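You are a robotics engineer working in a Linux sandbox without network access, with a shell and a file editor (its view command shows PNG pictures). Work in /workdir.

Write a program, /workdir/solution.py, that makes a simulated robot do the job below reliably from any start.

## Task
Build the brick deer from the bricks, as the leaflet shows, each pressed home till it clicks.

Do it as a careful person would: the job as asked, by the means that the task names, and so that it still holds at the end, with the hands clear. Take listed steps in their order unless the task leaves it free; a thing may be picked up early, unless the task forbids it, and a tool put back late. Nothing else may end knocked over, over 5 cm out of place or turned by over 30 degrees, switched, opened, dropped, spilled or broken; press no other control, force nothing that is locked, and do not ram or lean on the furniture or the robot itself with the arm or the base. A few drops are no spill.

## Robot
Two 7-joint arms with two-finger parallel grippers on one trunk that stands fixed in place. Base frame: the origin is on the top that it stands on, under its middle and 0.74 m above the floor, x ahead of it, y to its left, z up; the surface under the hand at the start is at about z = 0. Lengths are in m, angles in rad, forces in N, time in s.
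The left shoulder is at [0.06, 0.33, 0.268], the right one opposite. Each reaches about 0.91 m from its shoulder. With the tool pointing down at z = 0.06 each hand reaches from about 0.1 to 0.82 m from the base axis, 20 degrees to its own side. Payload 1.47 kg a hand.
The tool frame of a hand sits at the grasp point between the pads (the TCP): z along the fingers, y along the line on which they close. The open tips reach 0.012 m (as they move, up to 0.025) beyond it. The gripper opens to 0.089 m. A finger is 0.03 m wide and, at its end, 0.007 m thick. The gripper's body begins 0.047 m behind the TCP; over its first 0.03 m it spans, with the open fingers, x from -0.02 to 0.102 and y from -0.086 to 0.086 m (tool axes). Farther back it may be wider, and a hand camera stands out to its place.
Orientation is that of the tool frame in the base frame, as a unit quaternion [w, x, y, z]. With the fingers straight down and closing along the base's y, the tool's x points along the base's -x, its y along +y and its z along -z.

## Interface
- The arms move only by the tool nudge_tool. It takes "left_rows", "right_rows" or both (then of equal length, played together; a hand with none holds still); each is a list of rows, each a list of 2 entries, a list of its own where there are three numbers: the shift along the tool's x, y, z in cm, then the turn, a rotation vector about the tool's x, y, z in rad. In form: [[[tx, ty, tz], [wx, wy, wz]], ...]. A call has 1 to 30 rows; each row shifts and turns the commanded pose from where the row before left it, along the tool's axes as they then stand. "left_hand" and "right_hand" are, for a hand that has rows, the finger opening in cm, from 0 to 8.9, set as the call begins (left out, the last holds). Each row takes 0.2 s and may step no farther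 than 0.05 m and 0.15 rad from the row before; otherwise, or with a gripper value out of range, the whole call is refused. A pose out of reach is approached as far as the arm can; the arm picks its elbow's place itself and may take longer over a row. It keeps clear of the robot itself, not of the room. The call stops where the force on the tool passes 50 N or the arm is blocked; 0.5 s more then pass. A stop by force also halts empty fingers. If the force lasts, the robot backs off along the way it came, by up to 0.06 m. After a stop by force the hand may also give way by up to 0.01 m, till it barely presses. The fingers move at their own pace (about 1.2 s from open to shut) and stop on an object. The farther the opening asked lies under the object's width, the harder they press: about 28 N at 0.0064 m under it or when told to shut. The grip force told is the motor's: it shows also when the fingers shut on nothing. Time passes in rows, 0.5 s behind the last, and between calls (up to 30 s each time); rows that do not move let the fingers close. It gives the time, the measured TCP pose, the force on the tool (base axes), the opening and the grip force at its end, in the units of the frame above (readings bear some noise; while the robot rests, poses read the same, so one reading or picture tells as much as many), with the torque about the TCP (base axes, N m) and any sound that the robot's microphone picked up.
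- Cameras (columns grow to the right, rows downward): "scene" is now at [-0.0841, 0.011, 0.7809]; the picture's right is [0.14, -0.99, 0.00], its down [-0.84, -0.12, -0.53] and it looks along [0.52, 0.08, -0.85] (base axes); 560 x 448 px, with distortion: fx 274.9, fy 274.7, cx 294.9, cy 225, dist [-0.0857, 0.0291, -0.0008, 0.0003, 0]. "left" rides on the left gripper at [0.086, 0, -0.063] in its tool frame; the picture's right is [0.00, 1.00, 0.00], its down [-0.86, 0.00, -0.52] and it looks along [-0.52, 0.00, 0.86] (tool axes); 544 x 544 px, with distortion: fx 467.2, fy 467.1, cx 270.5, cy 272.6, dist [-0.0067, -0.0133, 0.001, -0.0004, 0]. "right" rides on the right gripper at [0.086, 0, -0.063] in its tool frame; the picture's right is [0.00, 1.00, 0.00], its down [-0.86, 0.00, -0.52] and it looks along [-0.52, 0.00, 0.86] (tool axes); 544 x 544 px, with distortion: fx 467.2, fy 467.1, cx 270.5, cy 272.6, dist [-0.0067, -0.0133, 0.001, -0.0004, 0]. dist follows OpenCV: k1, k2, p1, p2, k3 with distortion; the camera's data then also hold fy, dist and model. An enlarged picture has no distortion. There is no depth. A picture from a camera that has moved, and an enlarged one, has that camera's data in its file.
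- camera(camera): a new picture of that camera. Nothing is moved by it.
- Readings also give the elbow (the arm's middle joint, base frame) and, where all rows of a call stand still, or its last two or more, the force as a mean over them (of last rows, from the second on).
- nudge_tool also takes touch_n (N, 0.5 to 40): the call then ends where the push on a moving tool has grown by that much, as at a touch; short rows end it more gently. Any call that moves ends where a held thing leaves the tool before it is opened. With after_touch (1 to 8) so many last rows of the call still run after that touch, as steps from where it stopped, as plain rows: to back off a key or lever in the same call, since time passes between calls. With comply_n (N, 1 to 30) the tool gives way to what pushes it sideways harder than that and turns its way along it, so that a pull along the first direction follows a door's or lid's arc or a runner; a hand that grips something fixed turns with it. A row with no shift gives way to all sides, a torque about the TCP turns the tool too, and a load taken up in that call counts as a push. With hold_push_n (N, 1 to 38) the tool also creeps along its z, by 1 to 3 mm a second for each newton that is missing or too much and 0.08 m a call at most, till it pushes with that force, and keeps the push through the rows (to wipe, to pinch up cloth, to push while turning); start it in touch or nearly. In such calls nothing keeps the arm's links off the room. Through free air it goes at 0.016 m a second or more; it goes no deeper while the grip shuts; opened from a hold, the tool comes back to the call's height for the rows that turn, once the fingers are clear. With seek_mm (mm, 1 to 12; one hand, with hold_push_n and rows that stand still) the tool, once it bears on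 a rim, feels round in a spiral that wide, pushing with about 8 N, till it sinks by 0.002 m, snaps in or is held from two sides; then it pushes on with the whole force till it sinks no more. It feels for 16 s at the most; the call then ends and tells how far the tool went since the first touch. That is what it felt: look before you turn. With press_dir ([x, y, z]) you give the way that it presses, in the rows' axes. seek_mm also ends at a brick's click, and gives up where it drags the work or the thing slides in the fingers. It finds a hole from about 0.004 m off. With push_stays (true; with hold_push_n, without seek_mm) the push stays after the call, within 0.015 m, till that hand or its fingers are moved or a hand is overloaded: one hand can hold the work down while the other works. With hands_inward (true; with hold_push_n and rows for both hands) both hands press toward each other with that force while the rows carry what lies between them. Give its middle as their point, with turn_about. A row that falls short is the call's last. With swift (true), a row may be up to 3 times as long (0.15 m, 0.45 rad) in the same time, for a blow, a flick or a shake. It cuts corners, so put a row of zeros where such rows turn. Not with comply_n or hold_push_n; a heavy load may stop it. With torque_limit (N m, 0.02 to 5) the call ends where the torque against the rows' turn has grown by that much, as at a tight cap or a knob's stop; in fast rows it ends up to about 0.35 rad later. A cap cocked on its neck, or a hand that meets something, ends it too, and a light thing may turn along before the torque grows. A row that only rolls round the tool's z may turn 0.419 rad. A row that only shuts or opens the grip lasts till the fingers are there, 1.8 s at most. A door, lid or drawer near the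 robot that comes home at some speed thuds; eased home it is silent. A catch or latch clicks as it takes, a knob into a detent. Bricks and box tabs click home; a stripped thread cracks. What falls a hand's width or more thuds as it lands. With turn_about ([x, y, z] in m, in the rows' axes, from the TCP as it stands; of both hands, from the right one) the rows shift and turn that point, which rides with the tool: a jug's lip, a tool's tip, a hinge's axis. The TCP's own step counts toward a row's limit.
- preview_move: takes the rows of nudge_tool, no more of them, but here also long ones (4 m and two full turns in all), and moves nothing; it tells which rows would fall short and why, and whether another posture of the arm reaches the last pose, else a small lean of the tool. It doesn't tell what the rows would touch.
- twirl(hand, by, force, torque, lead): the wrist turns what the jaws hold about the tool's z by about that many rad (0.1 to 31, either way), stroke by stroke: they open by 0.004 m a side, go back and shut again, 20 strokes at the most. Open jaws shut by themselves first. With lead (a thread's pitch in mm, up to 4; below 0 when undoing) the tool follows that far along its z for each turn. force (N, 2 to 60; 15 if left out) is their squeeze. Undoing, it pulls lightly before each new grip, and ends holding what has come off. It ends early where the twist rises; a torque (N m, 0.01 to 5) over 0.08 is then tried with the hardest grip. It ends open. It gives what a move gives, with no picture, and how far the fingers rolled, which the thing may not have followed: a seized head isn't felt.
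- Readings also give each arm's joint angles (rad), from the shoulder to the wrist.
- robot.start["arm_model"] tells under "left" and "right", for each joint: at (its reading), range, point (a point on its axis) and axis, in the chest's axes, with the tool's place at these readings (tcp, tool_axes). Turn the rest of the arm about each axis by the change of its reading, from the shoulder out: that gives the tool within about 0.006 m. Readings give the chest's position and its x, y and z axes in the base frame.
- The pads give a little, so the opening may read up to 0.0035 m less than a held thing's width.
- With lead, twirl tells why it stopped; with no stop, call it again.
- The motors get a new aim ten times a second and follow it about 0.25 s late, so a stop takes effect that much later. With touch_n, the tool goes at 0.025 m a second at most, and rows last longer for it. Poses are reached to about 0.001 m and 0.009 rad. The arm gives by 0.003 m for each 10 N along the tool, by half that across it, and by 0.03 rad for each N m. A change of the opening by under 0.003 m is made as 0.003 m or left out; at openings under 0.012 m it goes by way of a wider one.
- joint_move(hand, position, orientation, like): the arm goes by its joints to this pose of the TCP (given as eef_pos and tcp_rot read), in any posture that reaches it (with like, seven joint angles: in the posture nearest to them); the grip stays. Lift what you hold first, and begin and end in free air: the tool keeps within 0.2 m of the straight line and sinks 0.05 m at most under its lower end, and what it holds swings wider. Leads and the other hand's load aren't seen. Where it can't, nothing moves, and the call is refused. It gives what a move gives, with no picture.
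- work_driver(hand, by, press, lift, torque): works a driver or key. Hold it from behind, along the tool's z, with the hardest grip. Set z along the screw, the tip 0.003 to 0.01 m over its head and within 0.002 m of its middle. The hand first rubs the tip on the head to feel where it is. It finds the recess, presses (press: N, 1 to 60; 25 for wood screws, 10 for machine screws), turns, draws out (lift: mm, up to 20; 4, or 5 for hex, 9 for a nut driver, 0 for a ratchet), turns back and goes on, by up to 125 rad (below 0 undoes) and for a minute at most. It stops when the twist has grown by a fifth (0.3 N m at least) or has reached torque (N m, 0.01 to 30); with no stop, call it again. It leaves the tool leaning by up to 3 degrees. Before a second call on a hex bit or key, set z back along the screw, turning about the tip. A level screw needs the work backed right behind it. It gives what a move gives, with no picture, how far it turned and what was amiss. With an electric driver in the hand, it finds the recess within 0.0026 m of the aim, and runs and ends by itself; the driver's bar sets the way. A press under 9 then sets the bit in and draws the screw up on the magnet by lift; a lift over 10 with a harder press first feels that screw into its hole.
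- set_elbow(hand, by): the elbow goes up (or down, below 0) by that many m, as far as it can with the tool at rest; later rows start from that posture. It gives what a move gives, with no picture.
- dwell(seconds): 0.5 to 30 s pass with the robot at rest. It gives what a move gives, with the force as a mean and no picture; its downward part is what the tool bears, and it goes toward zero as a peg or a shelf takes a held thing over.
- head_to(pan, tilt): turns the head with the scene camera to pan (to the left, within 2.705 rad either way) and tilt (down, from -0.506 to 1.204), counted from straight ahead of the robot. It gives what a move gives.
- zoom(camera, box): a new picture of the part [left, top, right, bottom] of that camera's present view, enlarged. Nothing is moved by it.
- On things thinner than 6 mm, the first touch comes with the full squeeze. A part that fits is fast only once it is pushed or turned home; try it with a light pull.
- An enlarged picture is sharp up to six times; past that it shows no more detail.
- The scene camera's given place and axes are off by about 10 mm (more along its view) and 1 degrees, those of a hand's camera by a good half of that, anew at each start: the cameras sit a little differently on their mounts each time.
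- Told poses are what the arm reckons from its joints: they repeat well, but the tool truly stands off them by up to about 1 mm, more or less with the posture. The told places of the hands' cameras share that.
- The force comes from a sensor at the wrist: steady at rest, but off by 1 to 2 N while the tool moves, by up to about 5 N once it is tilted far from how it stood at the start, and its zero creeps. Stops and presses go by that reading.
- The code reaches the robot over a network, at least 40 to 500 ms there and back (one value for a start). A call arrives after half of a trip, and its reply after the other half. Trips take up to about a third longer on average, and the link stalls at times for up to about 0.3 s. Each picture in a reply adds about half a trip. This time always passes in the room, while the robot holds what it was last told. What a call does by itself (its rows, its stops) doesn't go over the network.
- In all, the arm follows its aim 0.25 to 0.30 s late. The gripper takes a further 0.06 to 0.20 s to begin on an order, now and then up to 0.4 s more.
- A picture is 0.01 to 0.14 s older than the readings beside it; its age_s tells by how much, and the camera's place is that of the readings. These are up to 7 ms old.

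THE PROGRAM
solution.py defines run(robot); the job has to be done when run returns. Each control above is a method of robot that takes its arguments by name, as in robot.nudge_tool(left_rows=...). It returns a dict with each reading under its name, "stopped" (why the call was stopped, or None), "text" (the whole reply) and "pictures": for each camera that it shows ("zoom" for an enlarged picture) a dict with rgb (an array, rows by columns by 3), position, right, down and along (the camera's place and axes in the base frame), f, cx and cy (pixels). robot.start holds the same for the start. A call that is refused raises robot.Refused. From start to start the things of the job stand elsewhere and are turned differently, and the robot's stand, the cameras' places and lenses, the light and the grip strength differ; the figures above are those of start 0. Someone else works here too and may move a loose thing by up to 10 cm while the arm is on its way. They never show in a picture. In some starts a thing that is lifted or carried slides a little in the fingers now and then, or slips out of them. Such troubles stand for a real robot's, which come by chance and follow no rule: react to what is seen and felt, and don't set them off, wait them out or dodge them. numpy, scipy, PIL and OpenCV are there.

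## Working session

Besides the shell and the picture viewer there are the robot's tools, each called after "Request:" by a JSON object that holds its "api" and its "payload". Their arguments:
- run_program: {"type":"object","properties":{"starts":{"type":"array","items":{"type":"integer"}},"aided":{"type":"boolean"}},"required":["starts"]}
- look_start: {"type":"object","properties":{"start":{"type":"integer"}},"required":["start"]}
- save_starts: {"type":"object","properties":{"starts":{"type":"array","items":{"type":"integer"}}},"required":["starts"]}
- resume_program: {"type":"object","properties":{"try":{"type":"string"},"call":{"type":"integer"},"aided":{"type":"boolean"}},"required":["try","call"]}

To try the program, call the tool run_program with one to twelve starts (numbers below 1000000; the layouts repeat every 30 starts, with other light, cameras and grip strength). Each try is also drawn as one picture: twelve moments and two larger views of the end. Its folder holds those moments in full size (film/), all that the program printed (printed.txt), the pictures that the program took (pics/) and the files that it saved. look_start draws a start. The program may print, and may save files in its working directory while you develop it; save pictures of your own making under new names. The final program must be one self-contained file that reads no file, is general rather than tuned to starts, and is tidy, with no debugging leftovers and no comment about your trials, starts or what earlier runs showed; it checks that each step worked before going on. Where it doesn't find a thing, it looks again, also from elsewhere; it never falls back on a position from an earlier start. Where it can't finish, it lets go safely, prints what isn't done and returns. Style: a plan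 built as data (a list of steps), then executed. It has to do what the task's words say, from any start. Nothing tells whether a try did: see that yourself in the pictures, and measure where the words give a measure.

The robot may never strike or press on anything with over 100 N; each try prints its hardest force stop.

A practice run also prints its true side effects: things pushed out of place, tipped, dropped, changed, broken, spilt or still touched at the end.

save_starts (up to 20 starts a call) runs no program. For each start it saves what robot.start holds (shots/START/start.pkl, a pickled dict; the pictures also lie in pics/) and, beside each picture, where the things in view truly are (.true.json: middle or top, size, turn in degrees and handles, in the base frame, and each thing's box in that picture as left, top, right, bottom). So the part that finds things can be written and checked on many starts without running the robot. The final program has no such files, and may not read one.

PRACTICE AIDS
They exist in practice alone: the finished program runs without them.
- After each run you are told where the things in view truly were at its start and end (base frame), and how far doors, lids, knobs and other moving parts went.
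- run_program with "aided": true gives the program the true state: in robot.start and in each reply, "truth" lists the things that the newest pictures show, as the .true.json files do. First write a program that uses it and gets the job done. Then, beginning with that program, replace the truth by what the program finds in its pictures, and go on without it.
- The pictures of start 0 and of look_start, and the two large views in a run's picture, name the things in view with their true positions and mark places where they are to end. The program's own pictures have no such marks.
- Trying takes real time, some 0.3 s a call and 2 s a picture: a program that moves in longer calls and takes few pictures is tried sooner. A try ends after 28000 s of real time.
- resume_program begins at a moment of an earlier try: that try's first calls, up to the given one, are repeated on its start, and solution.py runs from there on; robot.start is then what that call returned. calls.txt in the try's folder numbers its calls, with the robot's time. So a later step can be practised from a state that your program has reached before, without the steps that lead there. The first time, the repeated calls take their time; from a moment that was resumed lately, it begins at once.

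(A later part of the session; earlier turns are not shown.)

View /tmp/a.png

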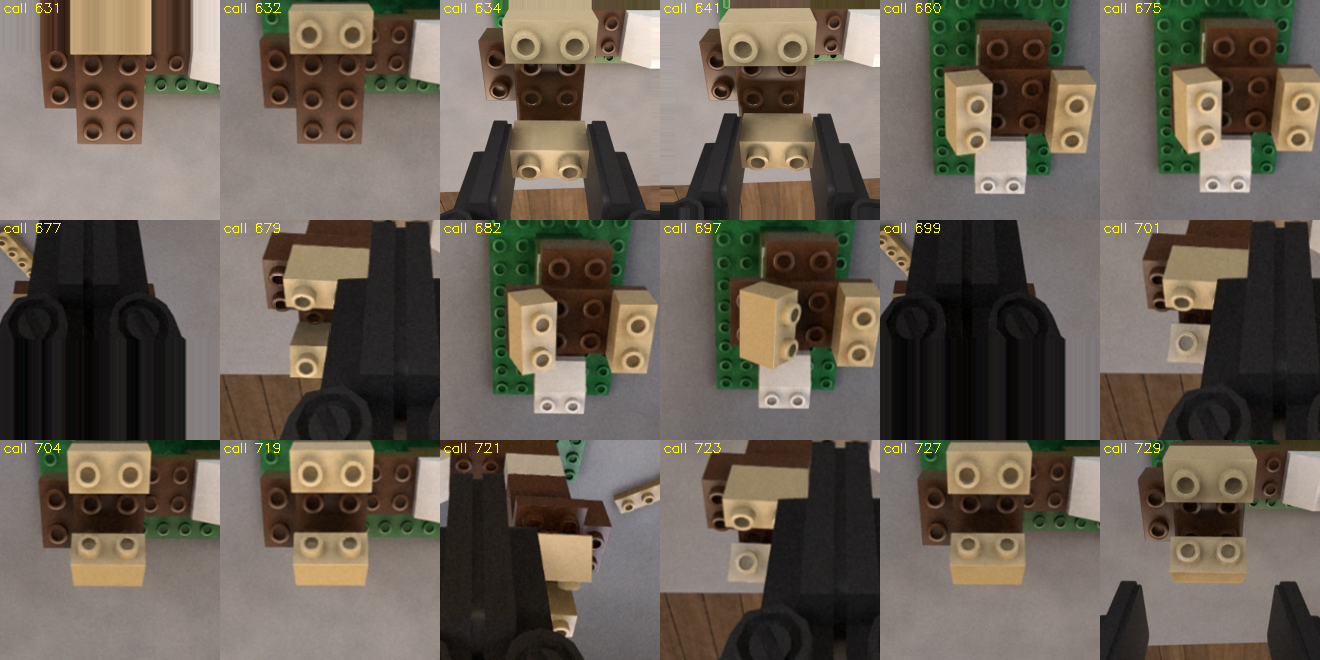

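```bash
cd /workdir; wc -l src/*; cat build.sh; cat src/80_builder.py
```

```text
    82 src/10_base.py
    34 src/15_plan.py
   169 src/20_solids.py
   216 src/30_vision.py
   298 src/40_arms.py
   104 src/45_rig.py
   129 src/50_room.py
   185 src/55_bricks.py
   111 src/60_table.py
   303 src/65_lookout.py
   231 src/70_moves.py
   466 src/80_builder.py
  2328 total
#!/bin/bash
# [FINAL=1] build.sh [extra files appended for experiments]
cd /workdir; python3 - "$@" <<'P'
import glob,sys,os
text='\n\n'.join(open(f).read().rstrip('\n')+'\n' for f in sorted(glob.glob('src/*.py')))
if os.environ.get('FINAL'):
    text=''.join(l for l in text.splitlines(True) if not l.rstrip().endswith('#dev'))
else:
    text+='\n\n'+open('devlog.py').read()
open('dev.py','w').write(text)
for f in sys.argv[1:]: text+='\n\n'+open(f).read()
open('solution.py','w').write(text)
P
# ---------------------------------------------------------------- seeing a held brick and its seat

CLOSE_UP = (80, 120, 460, 500)
LEVEL = (0.002, 0.002, 0.002, 1e-5, 1e-5, 0.03)
TILTED = (0.002, 0.001, 0.003, 0.003, 0.06, 0.02)


def slid_poses(view, arm, covers):
    """The likeliest poses for a held brick that may have slid and turned between the fingers."""
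    best = []
    for depth, tilt in itertools.product(np.arange(-0.003, 0.013, 0.003), np.arange(-0.32, 0.33, 0.08)):
        middle = arm.tool @ pose((0, 0, depth), (0, tilt, 0))
        lines = outline(view, [arm.held], middle, covers)
        if len(lines.points) > 24:
            frames = flat_grid(middle, np.linspace(-0.018, 0.018, 73), np.linspace(-0.0015, 0.0015, 5), [0])
            scores = edge_scores(view, frames, lines.points[::2], lines.tangents[::2])
            best.append((scores.max(), frames[scores.argmax()]))
    return [frame for _, frame in sorted(best, key=lambda pair: -pair[0])[:5]]


def see_held(view, arm, thorough):
    """The held brick as the view shows it, in the tool's frame; a tilt too slight to be sure of is left out."""
    covers = fingers(arm.tool, arm.opening)
    found = fit(view, [arm.held], arm.tool, TILTED, 0.002, covers)
    if thorough or found.support < 0.42:
        others = [fit(view, [arm.held], frame, TILTED, NEAR_EDGE, covers) for frame in slid_poses(view, arm, covers)]
        found = max([found] + [other for other in others if clearly_better(other, found)], key=merit)
    change = inverse(arm.tool) @ found.pose
    log("  held", p6(change), round(found.support, 2))  #dev
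    if found.support < 0.3:
        raise Setback("the brick is not to be made out in the hand")
    corners = apply(arm.held.pose, arm.held.solid.corners)
    if abs(turn_of(change)[1]) * np.ptp(corners[:, 0]) < 0.001:
        shift = apply(change, corners.mean(0)) - corners.mean(0)
        change = inverse(arm.tool) @ fit(view, [arm.held], arm.tool @ pose(shift), LEVEL, NEAR_EDGE, covers).pose
    return Body(arm.held.solid, change @ arm.held.pose)


def level_move(planned, seen):
    """The move over the table that takes a brick from where it was expected to where it is seen.

    None if what is seen is something else, or lies on another face.
    """
    if seen.kind != planned.kind or np.linalg.norm(middle_of(seen) - middle_of(planned)) > 0.012:
        return None
    change = nearest(alike(seen.kind, seen.pose), planned.pose) @ inverse(planned.pose)
    turn = flat(0, 0, yaw_of(change))
    shift = middle_of(seen) - apply(turn, middle_of(planned))
    slack = 1 if lies_flat(planned.pose) else 2
    if gap(turn, change)[1] > 0.15 * slack or abs(shift[2]) > 0.004 * slack or abs(yaw_of(change)) > 0.5:
        return None
    return pose(shift * (1, 1, 0)) @ turn


def see_work(view, arm, table, step, reach):
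    """Fits the bricks about a step's seat, and corrects the base's pose by them; gives the fit."""
    seat = seat_of(step)
    upper = [body for body in moved(inverse(seat), table.work()) if body.pose[2, 3] + body.solid.high[2] > -0.022]
    covers = fingers(arm.tool, arm.opening) + (moved(arm.tool, [arm.held]) if arm.held else [])
    found = fit(view, upper, table.base @ seat, LEVEL, reach, covers)
    log("  seat", p6(inverse(table.base @ seat) @ found.pose)[[0, 1, 2, 5]], round(found.support, 2))  #dev
    if found.support < 0.35:
        raise BaseMoved("the work is not where it was")
    table.base = found.pose @ inverse(seat)
    return found


# ---------------------------------------------------------------- building

GUARD = 5
SIGHTING_HEIGHT = 0.009
LAST_HEIGHT = 0.0054
MOUTH_HEIGHT = 0.00375
CLICK_HEIGHT = 0.0016
# The first go is set off on purpose: resting on top of the studs tells the seat's height exactly.
OFFSETS = [(0, 0.0025, 0), (0, 0, 0), (0, 0, 0), (0.0007, 0, 0), (-0.0007, 0, 0), (0, 0.0007, 0), (0, -0.0007, 0)]
LIGHT_PUSH, GRIP_LIMIT, FINGERTIP_LIMIT = 5, 23, 42
TRIES = 16


class Builder:
    """Takes bricks and presses them home.

    kind: that of the brick in the hand; face: the one to lay it on, or None while the grip is good for pressing.
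    """

    def __init__(self, rig, table, lookout):
        self.rig, self.table, self.lookout = rig, table, lookout
        self.planner = Planner(rig, table)
        self.base_lost = False
        self.kind = self.face = self.descent = None
        self.clicked = False
        self.doubts = self.balks = 0

    def holder(self):
        return next((arm for arm in self.rig.arms if arm.held is not None), None)

    def creep(self, arm, goal):
        """Moves the tool in a straight line, ready to stop at a touch."""
        self.descent = self.descent or (arm, arm.tool)
        if self.rig.glide(arm, goal, step=0.02, touch_n=GUARD)["stopped"]:
            log("  creep stopped", arm.force, p6(inverse(goal) @ arm.tool))  #dev
            raise Setback(f"the {arm.name} hand was stopped on its way down")

    def rise(self):
        """Takes the hand that has crept down among the bricks straight up, and back to where it came from."""
        (arm, hover), self.descent = self.descent, None
        height = (hover @ pose((0, 0, HOVER)) - arm.tool)[2, 3]
        if height > 0.001:
            self.rig.glide(arm, raised(arm.tool, height), step=0.012, rest=0)
        self.rig.glide(arm, hover, rest=0)

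    def check_way(self, arm, space, goals):
        joints = arm.joints[None]
        for goal in goals:
            joints, room = space.glide(joints, goal[None])
            if room[0] < 0.001:
                raise Setback("the way down is not clear")

    def holds(self, arm):
        return arm.opening > 0.5 * width_of(arm.held)

    def check_hold(self, arm):
        if not self.holds(arm):
            raise Setback(f"the brick is not in the {arm.name} hand")

    def close_in(self, take):
        """Brings the open hand down round a loose brick, looking at it on the way; gives the brick and the tool's goal."""
        table, arm, planned = self.table, take.arm, take.brick
        self.lookout.survey(arm)
        brick = next((brick for brick in table.loose if level_move(planned, brick) is not None), None)
        if brick is None:
            raise Setback(f"the {planned.kind} is not where it was")
        goal = level_move(planned, brick) @ take.approach.goal
        self.check_way(arm, table.space(arm, take.opening, without=brick), [just_over(goal), goal])
        self.creep(arm, just_over(goal))
        view = self.lookout.look(arm, CLOSE_UP if take.grip.face is None else None)
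        seen = self.lookout.recheck(view, brick, self.lookout.bare_top(view)) or (None if lies_flat(brick.pose) else brick)
        move = seen and level_move(planned, seen)
        if move is None:
            table.forget(brick)
            table.heed(middle_of(brick), 0.13, 0.6)
            raise Setback(f"the {planned.kind} is not where it was")
        log("  moved by", p6(inverse(goal) @ move @ take.approach.goal)[[0, 1, 5]], "from survey", p6(inverse(planned.pose) @ move @ planned.pose)[[0, 1, 5]])  #dev
        goal = move @ take.approach.goal
        if gap(arm.tool, just_over(goal))[0] > 0.002:
            self.creep(arm, just_over(goal))
        self.creep(arm, goal)
        return brick, goal

    def take(self, take):
        """Grips a loose brick and lifts it."""
        rig, table, arm = self.rig, self.table, take.arm
        log(" take", take.brick.kind, arm.name, p6(take.brick.pose), lying_face(take.brick), "to", take.grip.face, "lean", laying_lean(take.approach.goal, BOTTOM)[0].round(2), round(take.grip.width, 3), round(take.approach.cost, 2))  #dev
        rig.set_fingers(arm, take.opening)
        travel(table, arm, take.approach.joints)
        brick, goal = self.close_in(take)
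        rig.set_fingers(arm, 0.0)
        table.forget(brick)
        off = inverse(goal) @ arm.tool
        log("  gripped", arm.opening, p6(off), arm.force)  #dev
        arm.held = Body(KINDS[brick.kind].solid, inverse(take.grip.tool @ pose(off[:3, 3] * (1, 0, 1), turn_of(off) * (0, 1, 0))))
        self.kind, self.face, self.balks = brick.kind, take.grip.face, 0
        if abs(arm.opening - take.grip.width) > 0.0045:
            self.face = self.face or BOTTOM
        self.check_hold(arm)
        self.rise()
        self.check_hold(arm)

    def home(self, arm, step):
        """The tool's pose with the held brick in its seat."""
        seat = nearest(alike(step.kind, self.table.base @ seat_of(step)), arm.tool @ arm.held.pose)
        return seat @ inverse(arm.held.pose)

    def sight(self, arm, step, height=None):
        """Looks at the held brick and its seat together; gives the tool's pose with the brick in its seat.

        A picture is unsure along the line of sight only; the brick's height over its seat, if known, settles that.
        """
        self.check_hold(arm)
        view = self.rig.look(arm, CLOSE_UP)
        arm.held = see_held(view, arm, False)
        found = see_work(view, arm, self.table, step, 0.004)
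        if height is not None:
            ray = apply(found.pose, np.average(found.outline.points, 0, found.agrees)) - view.eye
            error = (arm.tool - self.home(arm, step))[2, 3] - height
            log("  settle", (1000 * error).round(2), (ray @ arm.tool[:3, :3] / ray[2]).round(2))  #dev
            self.table.base = pose(ray * error / ray[2]) @ self.table.base
        return self.home(arm, step)

    def line_up(self, arm, step):
        """Brings the held brick to a little over its studs; gives the tool's pose with the brick in its seat."""
        home = self.home(arm, step)
        for _ in range(4):
            self.creep(arm, raised(home, SIGHTING_HEIGHT))
            before, home = home, self.sight(arm, step)
            if gap(before, home)[0] < 0.002 and gap(before, home)[1] < 0.02:
                return home
        raise Setback("the brick does not keep still over its seat")

    def steady(self, arm, goal):
        """Brings the held brick to a near place more exactly than one move does; the tool keeps its tilt."""
        for count, gain in enumerate((0.8, 0.7, 0.6, 0.6)):
            shift = ((goal - arm.tool) @ arm.held.pose)[:3, 3]
            turn = turn_of(goal @ inverse(arm.tool)) * (0, 0, 1)
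            log("  at", (1000 * shift).round(2), np.degrees(turn[2]).round(2))  #dev
            if count and np.linalg.norm(shift[:2]) + abs(turn[2]) * arm.held.solid.size[0] / 2 < 0.00055:
                break
            self.rig.shift(arm, shift * (gain, gain, 0.9), turn * gain)

    def touch(self, arm, zero):
        """Comes straight down until the tool bears on something."""
        start = arm.tool
        for _ in range(9):
            if (arm.force - zero)[2] > 1.5:
                return
            self.rig.shift(arm, (start - arm.tool)[:3, 3] * (0.5, 0.5, 0) - (0, 0, 0.0011))
        raise Setback(f"there is nothing under the {arm.name} hand")

    def ease(self, arm, lead, lift=0.0):
        """Takes back the push that has built up since the arm had this lead."""
        change = lead - arm.lead()
        self.rig.shift(arm, change[:3] + (0, 0, lift), change[3:])

    def press(self, arm, zero, allowed):
        """Presses harder and harder, without pushing sideways, until the force is what allowed() gives."""
        start = arm.tool
        for _ in range(24):
            load, limit = arm.force - zero, allowed()
            log("   press", load, p6(inverse(start) @ arm.tool), limit)  #dev
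            if load[2] > limit - 1 or (start - arm.tool)[2, 3] > 0.006:
                break
            self.rig.bear(arm, start[:3, 3], (-load[0], -load[1], min(6, 2 + limit - load[2])))
        self.table.base = pose((arm.tool - start)[:3, 3] * (1, 1, 0)) @ self.table.base

    def seat(self, arm, step):
        """Feels the held brick onto its studs and presses it down; tells whether it clicked home."""
        rig = self.rig
        home = self.line_up(arm, step)
        zero, top, clicks = arm.force, -np.inf, rig.sounds["click"]

        def height():
            return arm.tool[2, 3] - top + STUD_HEIGHT

        def allowed():
            nonlocal clicks
            if height() > CLICK_HEIGHT:
                clicks = rig.sounds["click"]
            if rig.sounds["click"] > clicks:
                return 0
            return LIGHT_PUSH if height() > MOUTH_HEIGHT else min(GRIP_LIMIT, 1 + 4.5 * step.studs)

        for offset in OFFSETS:
            self.steady(arm, raised(home, LAST_HEIGHT) @ pose(offset))
            lead = arm.lead()
            self.touch(arm, zero)
            log("  touch", (1000 * (arm.tool - home)[2, 3]).round(2), p6(inverse(home) @ arm.tool)[:2], arm.force - zero)  #dev
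            if height() < STUD_HEIGHT + 0.0005:
                self.press(arm, zero, allowed)
            if height() < MOUTH_HEIGHT:
                self.ease(arm, lead)
                log("   ease", arm.force - zero, (1000 * height()).round(2), rig.sounds["click"] > clicks)  #dev
                return rig.sounds["click"] > clicks
            top = max(top, arm.tool[2, 3])
            home = self.sight(arm, step, height())
            self.ease(arm, lead, 0.0013)
        raise Setback("the brick does not go onto its studs")

    def put(self, arm, step, way):
        """Carries the held brick to its seat, presses it on and lets go."""
        table = self.table
        travel(table, arm, way.joints)
        self.check_hold(arm)
        self.face = BOTTOM
        arm.held = see_held(self.rig.look(arm, CLOSE_UP), arm, True)
        self.face = None
        see_work(self.lookout.survey(arm), arm, table, step, 0.007)
        opening = arm.opening + SNUG
        self.check_way(arm, table.space(arm, opening), [self.home(arm, step)])
        self.face = BOTTOM
        self.clicked = self.seat(arm, step)
        self.rig.set_fingers(arm, opening)
        arm.held = None
        table.built.append(Body(KINDS[step.kind].solid, seat_of(step)))
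        self.rise()

    def firm(self, step, spot, limit, opening=0.0):
        """Presses with the fingertips on the studs over a spot of the base plate; gives what was heard."""
        rig, table, before = self.rig, self.table, self.rig.sounds.copy()
        over = np.add(spot, (0, 0, STUD_HEIGHT + finger_reach(opening) + 0.006))
        goals = [table.base @ downward(over, yaw) for yaw in VIEW_YAWS[::4 if opening else 2]]
        options = [(way.cost + gap(arm.tool, table.base)[0], arm, way) for arm in rig.arms
                   for way in approaches(table.space(arm, opening), goals) if way]
        if not options:
            raise Setback(f"no hand can press on the {step.name}")
        _, arm, way = min(options, key=lambda option: option[0])
        tool = inverse(table.base) @ way.goal
        rig.set_fingers(arm, opening)
        travel(table, arm, way.joints)
        see_work(self.lookout.survey(arm), arm, table, step, 0.007)
        self.creep(arm, table.base @ tool)
        zero, lead = arm.force, arm.lead()
        self.touch(arm, zero)
        self.press(arm, zero, lambda: limit)
        self.ease(arm, lead, 0.002)
        self.rise()
        return rig.sounds - before

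    def mislay(self, kind, point):
        """Notes that a brick has got away about here; over a seat, it may be left standing on the studs."""
        table = self.table
        table.fallen.add(kind)
        table.heed(point, 0.08, 1)
        table.heed(point, 0.2, 0.5)
        seat = raised(table.base @ seat_of(PLAN[len(table.built)]), STUD_HEIGHT)
        if np.linalg.norm(point - seat[:3, 3]) < 0.02:
            table.loose.append(Loose(kind, seat, 0.25))

    def confirm(self, step):
        """Presses the last brick home if it has not clicked yet, and checks by sight that it sits in its seat."""
        table = self.table
        if not self.clicked:
            top = apply(seat_of(step), KINDS[step.kind].solid.studs.mean(0))
            self.clicked = self.firm(step, top, min(FINGERTIP_LIMIT, 6 * step.studs))["click"] > 0
            self.doubts += not self.clicked
        arm = min(self.rig.arms, key=lambda arm: gap(arm.tool, table.base)[0])
        for least in (0.45, 0.45, 0.33 if self.clicked else 0.45):
            found = see_work(self.lookout.survey(arm), arm, table, step, 0.005)
            table.base = levelled(table.base)
            own = found.agrees[found.outline.owner == found.outline.owner.max()]
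            log("  confirm", len(own), own.mean().round(2))  #dev
            if own.mean() > least:
                return True
            arm = self.lookout.face_base(self.rig.arms, [arm.tool])
        self.mislay(step.kind, (table.base @ table.built.pop().pose)[:3, 3])
        raise Setback("the brick is not in its seat")

    def balk(self, brick):
        """Gives up the spot for a brick, as something seems to lie there; but not spot after spot."""
        self.balks += 1
        if self.balks < 3:
            self.table.heed(middle_of(brick), 0.04, 1)
            raise Setback(f"something lies where the {brick.kind} was to be laid")

    def lay_down(self, arm):
        """Sets the held brick down on the table, if it can be done where it can then be taken with a better grip."""
        rig, table = self.rig, self.table
        layings = self.planner.layings(arm, self.kind, arm.held, self.face or BOTTOM)
        if not layings:
            raise Setback(f"there is no place to lay the {self.kind}")
        way, brick = self.planner.helpful(layings) or layings[0]
        log(" lay", p6(brick.pose), self.face, laying_lean(way.goal, BOTTOM)[0].round(2))  #dev
        travel(table, arm, way.joints)
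        self.check_hold(arm)
        view = self.lookout.survey(arm)
        if view.puzzling[grown(view.mask([body_of(brick)]), 20)].any():
            self.balk(brick)
        self.check_way(arm, table.space(arm, arm.opening + ROOMY, arm.held), [just_over(way.goal), raised(way.goal, 0.003)])
        self.creep(arm, just_over(way.goal))
        rig.glide(arm, raised(way.goal, -0.001), step=0.002, touch_n=2)
        self.check_hold(arm)
        log("  laid", p6(inverse(way.goal) @ arm.tool), arm.force)  #dev
        if (arm.tool - way.goal)[2, 3] > 0.006:
            self.balk(brick)
        rig.set_fingers(arm, arm.opening + ROOMY)
        arm.held = None
        table.loose.append(brick)
        self.rise()

    def recover(self):
        """Notes a lost brick, lifts the hands out of tight places, and finds the base again if it was lost."""
        rig, table = self.rig, self.table
        for arm in rig.arms:
            if arm.held is not None and not self.holds(arm):
                log("  LOST at", p6(arm.tool), arm.opening)  #dev
                self.mislay(self.kind, (arm.tool @ arm.held.pose)[:3, 3])
                arm.held = None
                rig.set_fingers(arm, arm.opening + SNUG)
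        if self.descent is not None:
            self.rise()
        if self.base_lost:
            self.lookout.locate_base()
            self.base_lost = False
        if table.base is not None:
            table.base = levelled(table.base)

    def advance(self, step):
        """Has one go at a step; a brick that is not gripped right for its seat is laid down to be taken anew."""
        if self.holder() is None:
            self.lookout.search(step.kind)
            self.take(self.planner.choose(step))
        arm = self.holder()
        way = None if self.face else self.planner.seating(arm, step, inverse(arm.held.pose), arm.opening)
        if way is None:
            self.lay_down(arm)
        else:
            self.put(arm, step, way)

    def build(self, step):
        """Takes a step of the plan further; tells whether it is done."""
        if len(self.table.built) == PLAN.index(step):
            self.advance(step)
        return len(self.table.built) > PLAN.index(step) and self.confirm(step)

    def secure(self, firming):
        """Presses on the finished deer if a joint is in doubt; tells whether all has stayed together."""
        if not self.doubts + self.rig.sounds["pop"]:
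            return True
        spot = (firming.x * PITCH, firming.y * PITCH, firming.level * PLATE)
        return not self.firm(firming.step, spot, firming.force, firming.opening)["pop"]

    def leave(self):
        """Lays down what is still held and takes the hands away."""
        if self.holder() is not None:
            self.lay_down(self.holder())
        self.lookout.park()

    def persist(self, job):
        """Has goes at a job, recovering from setbacks, until one ends without telling False; tells whether one did."""
        setbacks = 0
        for _ in range(job.tries):
            log("STEP", job.name, "call", self.rig.calls)  #dev
            for arm in self.rig.arms:
                arm.unrest = 0.4 * max(setbacks - 1, 0)
            try:
                self.recover()
                if job.action(*job.arguments) is not False:
                    return True
            except Setback as setback:
                log("SETBACK", setback)  #dev
                print(f"{job.name}: {setback}")
                self.base_lost |= isinstance(setback, BaseMoved)
                setbacks += 1
        return False


# ---------------------------------------------------------------- the whole job

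Job = namedtuple("Job", "name tries action arguments")


def jobs_for(builder, first_view):
    lookout = builder.lookout
    return ([Job("finding the base plate", 3, lookout.spot_base, [first_view])]
            + [Job(f"calibrating the {arm.name} camera", 3, lookout.calibrate, [arm]) for arm in builder.rig.arms]
            + [Job("looking at the leaflet", 3, lookout.study_leaflet, [])]
            + [Job(step.name, TRIES, builder.build, [step]) for step in PLAN]
            + [Job(f"firming the {firming.step.name}", 3, builder.secure, [firming]) for firming in FIRMINGS])


def run(robot):
    rig = Rig(robot)
    try:
        table, view = look_over_room(rig)
    except Setback as setback:
        print(f"Nothing is built: {setback}")
        return
    builder = Builder(rig, table, Lookout(rig, table))
    jobs = jobs_for(builder, view)
    while jobs and builder.persist(jobs[0]):
        jobs.pop(0)
    builder.base_lost = False
    leaving = Job("taking the hands away", 4, builder.leave, [])
    if not builder.persist(leaving):
        jobs.append(leaving)
    print("Not done: " + ", ".join(job.name for job in jobs) if jobs else "The deer is built.")
```

```bash
cd /workdir; cat src/10_base.py src/15_plan.py src/45_rig.py src/60_table.py
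```

```text
"""Builds the brick deer of the leaflet on its base plate."""

import itertools
import re
from collections import Counter, namedtuple

import cv2
import numpy as np
from scipy.ndimage import binary_fill_holes
from scipy.optimize import least_squares
from scipy.sparse.csgraph import dijkstra
from scipy.spatial.transform import Rotation

PITCH = 0.016
BRICK = 0.0192
PLATE = 0.0064
STUD_HEIGHT = 0.00415
STUD_RADIUS = 0.0046
BORE_RADIUS = 0.00292
PLAY = 0.00025
SLOPE_LIP = 0.004
WALL = 0.003
TUBE_RADII, PIN_RADII = (0.0048, 0.0065), (0.0033,)
BASE_TOP = PLATE + STUD_HEIGHT

CHANCE = np.random.default_rng(0)


# ---------------------------------------------------------------- poses

def pose(position=(0, 0, 0), turn=(0, 0, 0)):
    """A 4x4 pose from a position and a rotation vector."""
    result = np.eye(4)
    result[:3, :3] = cv2.Rodrigues(np.array(turn, float))[0]
    result[:3, 3] = position
    return result


def flat(x, y, yaw, z=0.0):
    return pose((x, y, z), (0, 0, yaw))


def inverse(frame):
    result = np.eye(4)
    result[:3, :3] = frame[:3, :3].T
    result[:3, 3] = -frame[:3, :3].T @ frame[:3, 3]
    return result


def apply(frame, points):
    return np.asarray(points) @ frame[:3, :3].T + frame[:3, 3]


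def turn_of(frame):
    return Rotation.from_matrix(frame[..., :3, :3]).as_rotvec()


def yaw_of(frame):
    return np.arctan2(frame[1, 0], frame[0, 0])


def levelled(frame):
    return flat(frame[0, 3], frame[1, 3], yaw_of(frame))


def raised(frame, height):
    return pose((0, 0, height)) @ frame


def gap(first, second):
    """Distance and angle between two poses."""
    step = inverse(first) @ second
    return np.linalg.norm(step[:3, 3]), np.linalg.norm(turn_of(step))


def unit(vectors):
    return vectors / np.maximum(np.linalg.norm(vectors, axis=-1, keepdims=True), 1e-12)


def nearest(frames, frame):
    """The one of these poses that is turned least against a given one."""
    return max(frames, key=lambda other: (other[:3, :3] * frame[:3, :3]).sum())
# ---------------------------------------------------------------- the plan

# The leaflet's steps: the brick, its middle on the base plate (in studs; x runs from the tail to the head),
# the height of its underside (in plates), whether it lies crosswise, and how many studs it is pressed onto.
Step = namedtuple("Step", "name kind x y level crosswise studs")
PLAN = [
    Step("hind hoof", "black 2x2", -2, 0, 1, False, 4),
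    Step("front hoof", "black 2x2", 2, 0, 1, False, 4),
    Step("hind leg", "brown 2x2", -2, 0, 4, False, 4),
    Step("front leg", "brown 2x2", 2, 0, 4, False, 4),
    Step("body", "brown 2x6", 0, 0, 7, False, 8),
    Step("tail", "white slope", -2, 0, 10, False, 4),
    Step("chest", "white 2x2", 2, 0, 10, False, 4),
    Step("neck", "brown 2x2", 2, 0, 13, False, 4),
    Step("head", "brown 2x3", 2.5, 0, 16, False, 4),
    Step("brow", "brown 2x4 plate", 2, 0, 19, True, 4),
    Step("right antler's stem", "beige 1x2", 2, -1.5, 20, False, 2),
    Step("left antler's stem", "beige 1x2", 2, 1.5, 20, False, 2),
    Step("right antler's top", "beige 1x4 plate", 2, -1.5, 23, False, 2),
    Step("left antler's top", "beige 1x4 plate", 2, 1.5, 23, False, 2),
]

# If a joint was heard to come apart, the finished deer is pressed once more from the top: the step whose brick
# is pressed, the spot (as above), the force, and the fingers' opening (one finger on each antler).
Firming = namedtuple("Firming", "step x y level force opening")
FIRMINGS = [
    Firming(PLAN[5], -2.5, 0, 13, 20, 0.0),
    Firming(PLAN[13], 2, 0, 24, 25, 0.041),
]


def seat_of(step):
    """Where a step's brick belongs, in the base plate's frame."""
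    return flat(step.x * PITCH, step.y * PITCH, step.crosswise * np.pi / 2, step.level * PLATE)
# ---------------------------------------------------------------- the robot's controls

STILL = [[0.0, 0.0, 0.0], [0.0, 0.0, 0.0]]
WIDE_OPEN = 0.089


class Setback(Exception):
    """Something did not go as planned; the step may be tried again."""


class Refusal(Setback):
    """The robot has refused a call and not moved."""


class BaseMoved(Setback):
    """The base plate has to be found again."""


class Rig:
    """Calls the robot's controls and keeps the arms' state up to date."""

    def __init__(self, robot):
        self.robot = robot
        self.arms = [Arm(name, robot.start) for name in ("left", "right")]
        self.sounds = Counter()
        self.calls = 0  #dev

    def other(self, arm):
        return self.arms[1 - self.arms.index(arm)]

    def call(self, control, **arguments):
        """Calls a control, and counts the clicks and pops that were heard."""
        try:
            reply = getattr(self.robot, control)(**arguments)
        except self.robot.Refused as refusal:
            raise Refusal(f"{control} was refused: {refusal}") from refusal
        self.calls += 1  #dev
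        heard = " ".join(line for line in reply["text"].splitlines() if line.startswith("heard"))
        self.sounds.update(re.findall("click|pop", heard))
        log("   HEARD", self.calls, control, reply.get("stopped"), [line for line in reply["text"].split("\n") if "heard" in line]) if "heard" in reply["text"] or reply.get("stopped") else 0  #dev
        return reply

    def move(self, control, **arguments):
        reply = self.call(control, **arguments)
        for arm in self.arms:
            arm.read(reply)
        return reply

    def play(self, arm, rows, opening=None, **options):
        if opening is not None:
            options[arm.name + "_hand"] = float(np.clip(100 * opening, 0, 100 * WIDE_OPEN))
        return self.move("nudge_tool", **{arm.name + "_rows": rows}, **options)

    def glide(self, arm, goal, step=0.04, rest=2, **options):
        """Moves the tool in a straight line."""
        distance, angle = gap(arm.tool, goal)
        count = min(int(max(distance / step, angle / 0.12)) + 1, 30 - rest)
        turn = turn_of(inverse(arm.tool) @ goal) / count
        shift = 100 * (goal[:3, 3] - arm.tool[:3, 3]) / count
        rows = [[((arm.tool @ pose(turn=i * turn))[:3, :3].T @ shift).tolist(), turn.tolist()] for i in range(count)]
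        return self.play(arm, rows + [STILL] * rest, **options)

    def shift(self, arm, shift, turn=(0, 0, 0), step=0.002, **options):
        """Shifts and turns the tool a little, in the base's axes."""
        goal = pose(turn=turn) @ arm.tool
        goal[:3, 3] = arm.tool[:3, 3] + shift
        arm.ordered = arm.ordered + np.r_[shift, turn]
        return self.glide(arm, goal, step, **options)

    def bear(self, arm, spot, change):
        """Changes the force on the tool while it stays over a spot; the arm would else give way sideways."""
        give = arm.give(change)
        return self.shift(arm, (spot - arm.tool[:3, 3]) * (0.5, 0.5, 0) - give[:3], -give[3:], 0.001)

    def set_fingers(self, arm, opening):
        return self.play(arm, [STILL] * 2, opening)

    def swing(self, arm, joints):
        """Moves the joints in a straight line, in pieces short enough for the robot to keep to it.

        Tells whether the robot took that way.
        """
        pieces = int(np.abs(joints - arm.joints)[:6].max()) + 1
        for posture in np.linspace(arm.joints, joints, pieces + 1)[1:]:
            tool = arm.tools(posture[None])[0]
            x, y, z, w = Rotation.from_matrix(tool[:3, :3]).as_quat().tolist()
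            try:
                reply = self.move("joint_move", hand=arm.name, position=tool[:3, 3].tolist(),
                                  orientation=[w, x, y, z], like=posture.tolist())
            except Refusal:
                log("REFUSED", arm.joints, posture, tool[:3, 3])  #dev
                return False
            if reply["stopped"]:
                raise Setback(f"the {arm.name} arm was stopped: {reply['stopped']}")
        return True

    def picture(self, camera, box=None):
        self.calls += 1; dump(self); self.calls -= 1  #dev
        if box is None:
            return self.call("camera", camera=camera)["pictures"][camera]
        return self.call("zoom", camera=camera, box=list(box))["pictures"]["zoom"]

    def look(self, arm, box=None):
        return View(self.picture(arm.name, box), arm.correction, arm.tint)
# ---------------------------------------------------------------- what is known of the table

CELL = 0.02
TRAVEL_MARGIN = 0.025
CUP = block(0.08, 0.08, 0.1, spacing=0.05)
Loose = namedtuple("Loose", "kind pose distance")


def body_of(brick):
    return Body(KINDS[brick.kind].solid, brick.pose)


def middle_of(brick):
    return apply(brick.pose, KINDS[brick.kind].solid.middle)


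class Table:
    """Where things are, and how much each cell of the table's top is worth a look."""

    def __init__(self, rig, leaflet, wall, cups):
        self.rig, self.leaflet, self.cups = rig, leaflet, cups
        beside = min(-apply(inverse(wall), arm.shoulder)[0] for arm in rig.arms)
        self.wall = wall @ pose((max(0.135 - beside, 0), 0, 0))
        self.base = None
        rig.table = self  #dev
        self.built, self.loose, self.fallen = [], [], set()
        cells = apply(wall, list(itertools.product(np.arange(-0.81, 0, CELL), np.arange(-0.57, 0.58, CELL), [0])))
        reach = np.min([np.linalg.norm((cells - arm.shoulder)[:, :2], axis=1) for arm in rig.arms], axis=0)
        self.cells = cells[self.covers(cells) & (reach < 0.95) & (cells[:, 0] > -0.1)]
        self.interest = np.full(len(self.cells), 0.3)
        self.patience = np.ones(len(self.cells))

    def covers(self, points):
        """Which of these points lie on the part of the table where bricks can be."""
        local = apply(inverse(self.wall), points)
        return (local[..., 0] < -0.03) & (local[..., 0] > -0.82) & (np.abs(local[..., 1]) < 0.58)

    def near(self, point, radius):
        return np.linalg.norm(self.cells[:, :2] - point[:2], axis=1) < radius

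    def heed(self, point, radius, worth):
        """Makes the cells about a point more worth a look."""
        self.interest[self.near(point, radius)] += worth

    def at_base(self, point):
        """Whether a brick with its middle here may lie on the base plate or lean on it."""
        return (np.abs(apply(inverse(self.base), point)[:2]) < BASE.high[:2] + 0.035).all()

    def placings(self, point, yaws):
        """The solids and poses that a brick seen about here, with edges in these directions, may have."""
        frames = [flat(point[0], point[1], yaw + quarter * np.pi / 2) for quarter in range(4) for yaw in yaws]
        result = [(solid, frame) for solid, symmetry in SHAPES.items() for frame in frames[:len(frames) // symmetry]]
        for name in filter(self.steps_for, sorted(self.fallen)):
            kind, lying = KINDS[name], []
            for face, frame in itertools.product((BOTTOM,) + kind.halfway + kind.rests, frames):
                rest = resting(kind.solid, frame, face)
                if all(gap(nearest(alike(name, rest), other), other)[1] > 0.01 for other in lying):
                    lying.append(rest)
            lying += [raised(rest, BASE_TOP) for rest in lying if self.at_base(point)]
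            result += [(kind.solid, rest) for rest in lying if not lies_flat(rest)]
        return result

    def work(self):
        """The base plate and what stands on it, in the plate's frame."""
        return [Body(BASE, np.eye(4))] + self.built

    def standing(self):
        return [] if self.base is None else moved(self.base, self.work())

    def furniture(self):
        """The leaflet, the cups and the post, for what they hide from a camera."""
        return [Body(LEAFLET, self.leaflet), FOOT, BRACKET] + [Body(CUP, cup) for cup in self.cups]

    def links(self, arm, joints):
        """Balls that cover what a hand's camera can see of the robot, apart from its own fingers."""
        partner = self.rig.other(arm)
        return np.vstack([POLE, arm.cover(joints, 0.012)[:18], partner.cover(partner.joints, 0.012)])

    def steps_for(self, kind):
        """The steps that are still to be done with this kind of brick."""
        return [step for step in PLAN[len(self.built):] if step.kind == kind]

    def known(self, kind):
        return [brick for brick in self.loose if brick.kind == kind]

    def forget(self, brick):
        self.loose = [known for known in self.loose if known is not brick]

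    def doubt(self, kind):
        """After a search in vain: the brick may have fallen over, or have been taken for something else."""
        self.fallen.add(kind)
        self.interest[self.patience < 0.2] += 0.2
        self.patience[:] = 1
        for brick in [brick for brick in self.loose if len(self.known(brick.kind)) > len(self.steps_for(brick.kind))]:
            self.forget(brick)
            self.heed(middle_of(brick), 0.03, 1)

    def space(self, arm, opening, held=None, margin=0.001, without=None, other=None):
        """What an arm must keep clear of; the other arm is taken as parked unless its posture is given."""
        boxes = POST_BOXES + [Box(self.leaflet @ SHEET @ pose((0.06, 0, 0.1485)), (0.06, 0.21, 0.1485), 0.015),
                              Box(self.wall @ pose((0.5, 0, 0.5)), (0.5, 2, 1), 0.0)]
        boxes += [box_around(Body(CUP, cup), 0.02) for cup in self.cups]
        boxes += [box_around(body, margin) for body in self.standing()]
        if margin >= TRAVEL_MARGIN:
            boxes.append(Box(np.eye(4), (2, 2, 0.02), margin))
            boxes += [box_around(body_of(brick), 0.01) for brick in self.loose if middle_of(brick)[2] > 0.018]
        else:
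            boxes += [box_around(body_of(brick), margin) for brick in self.loose if brick is not without]
        partner = self.rig.other(arm)
        cover = partner.cover(partner.parked() if other is None else other, 0.012)
        return Space(arm, boxes, np.vstack([POLE, cover]), opening, held)
```

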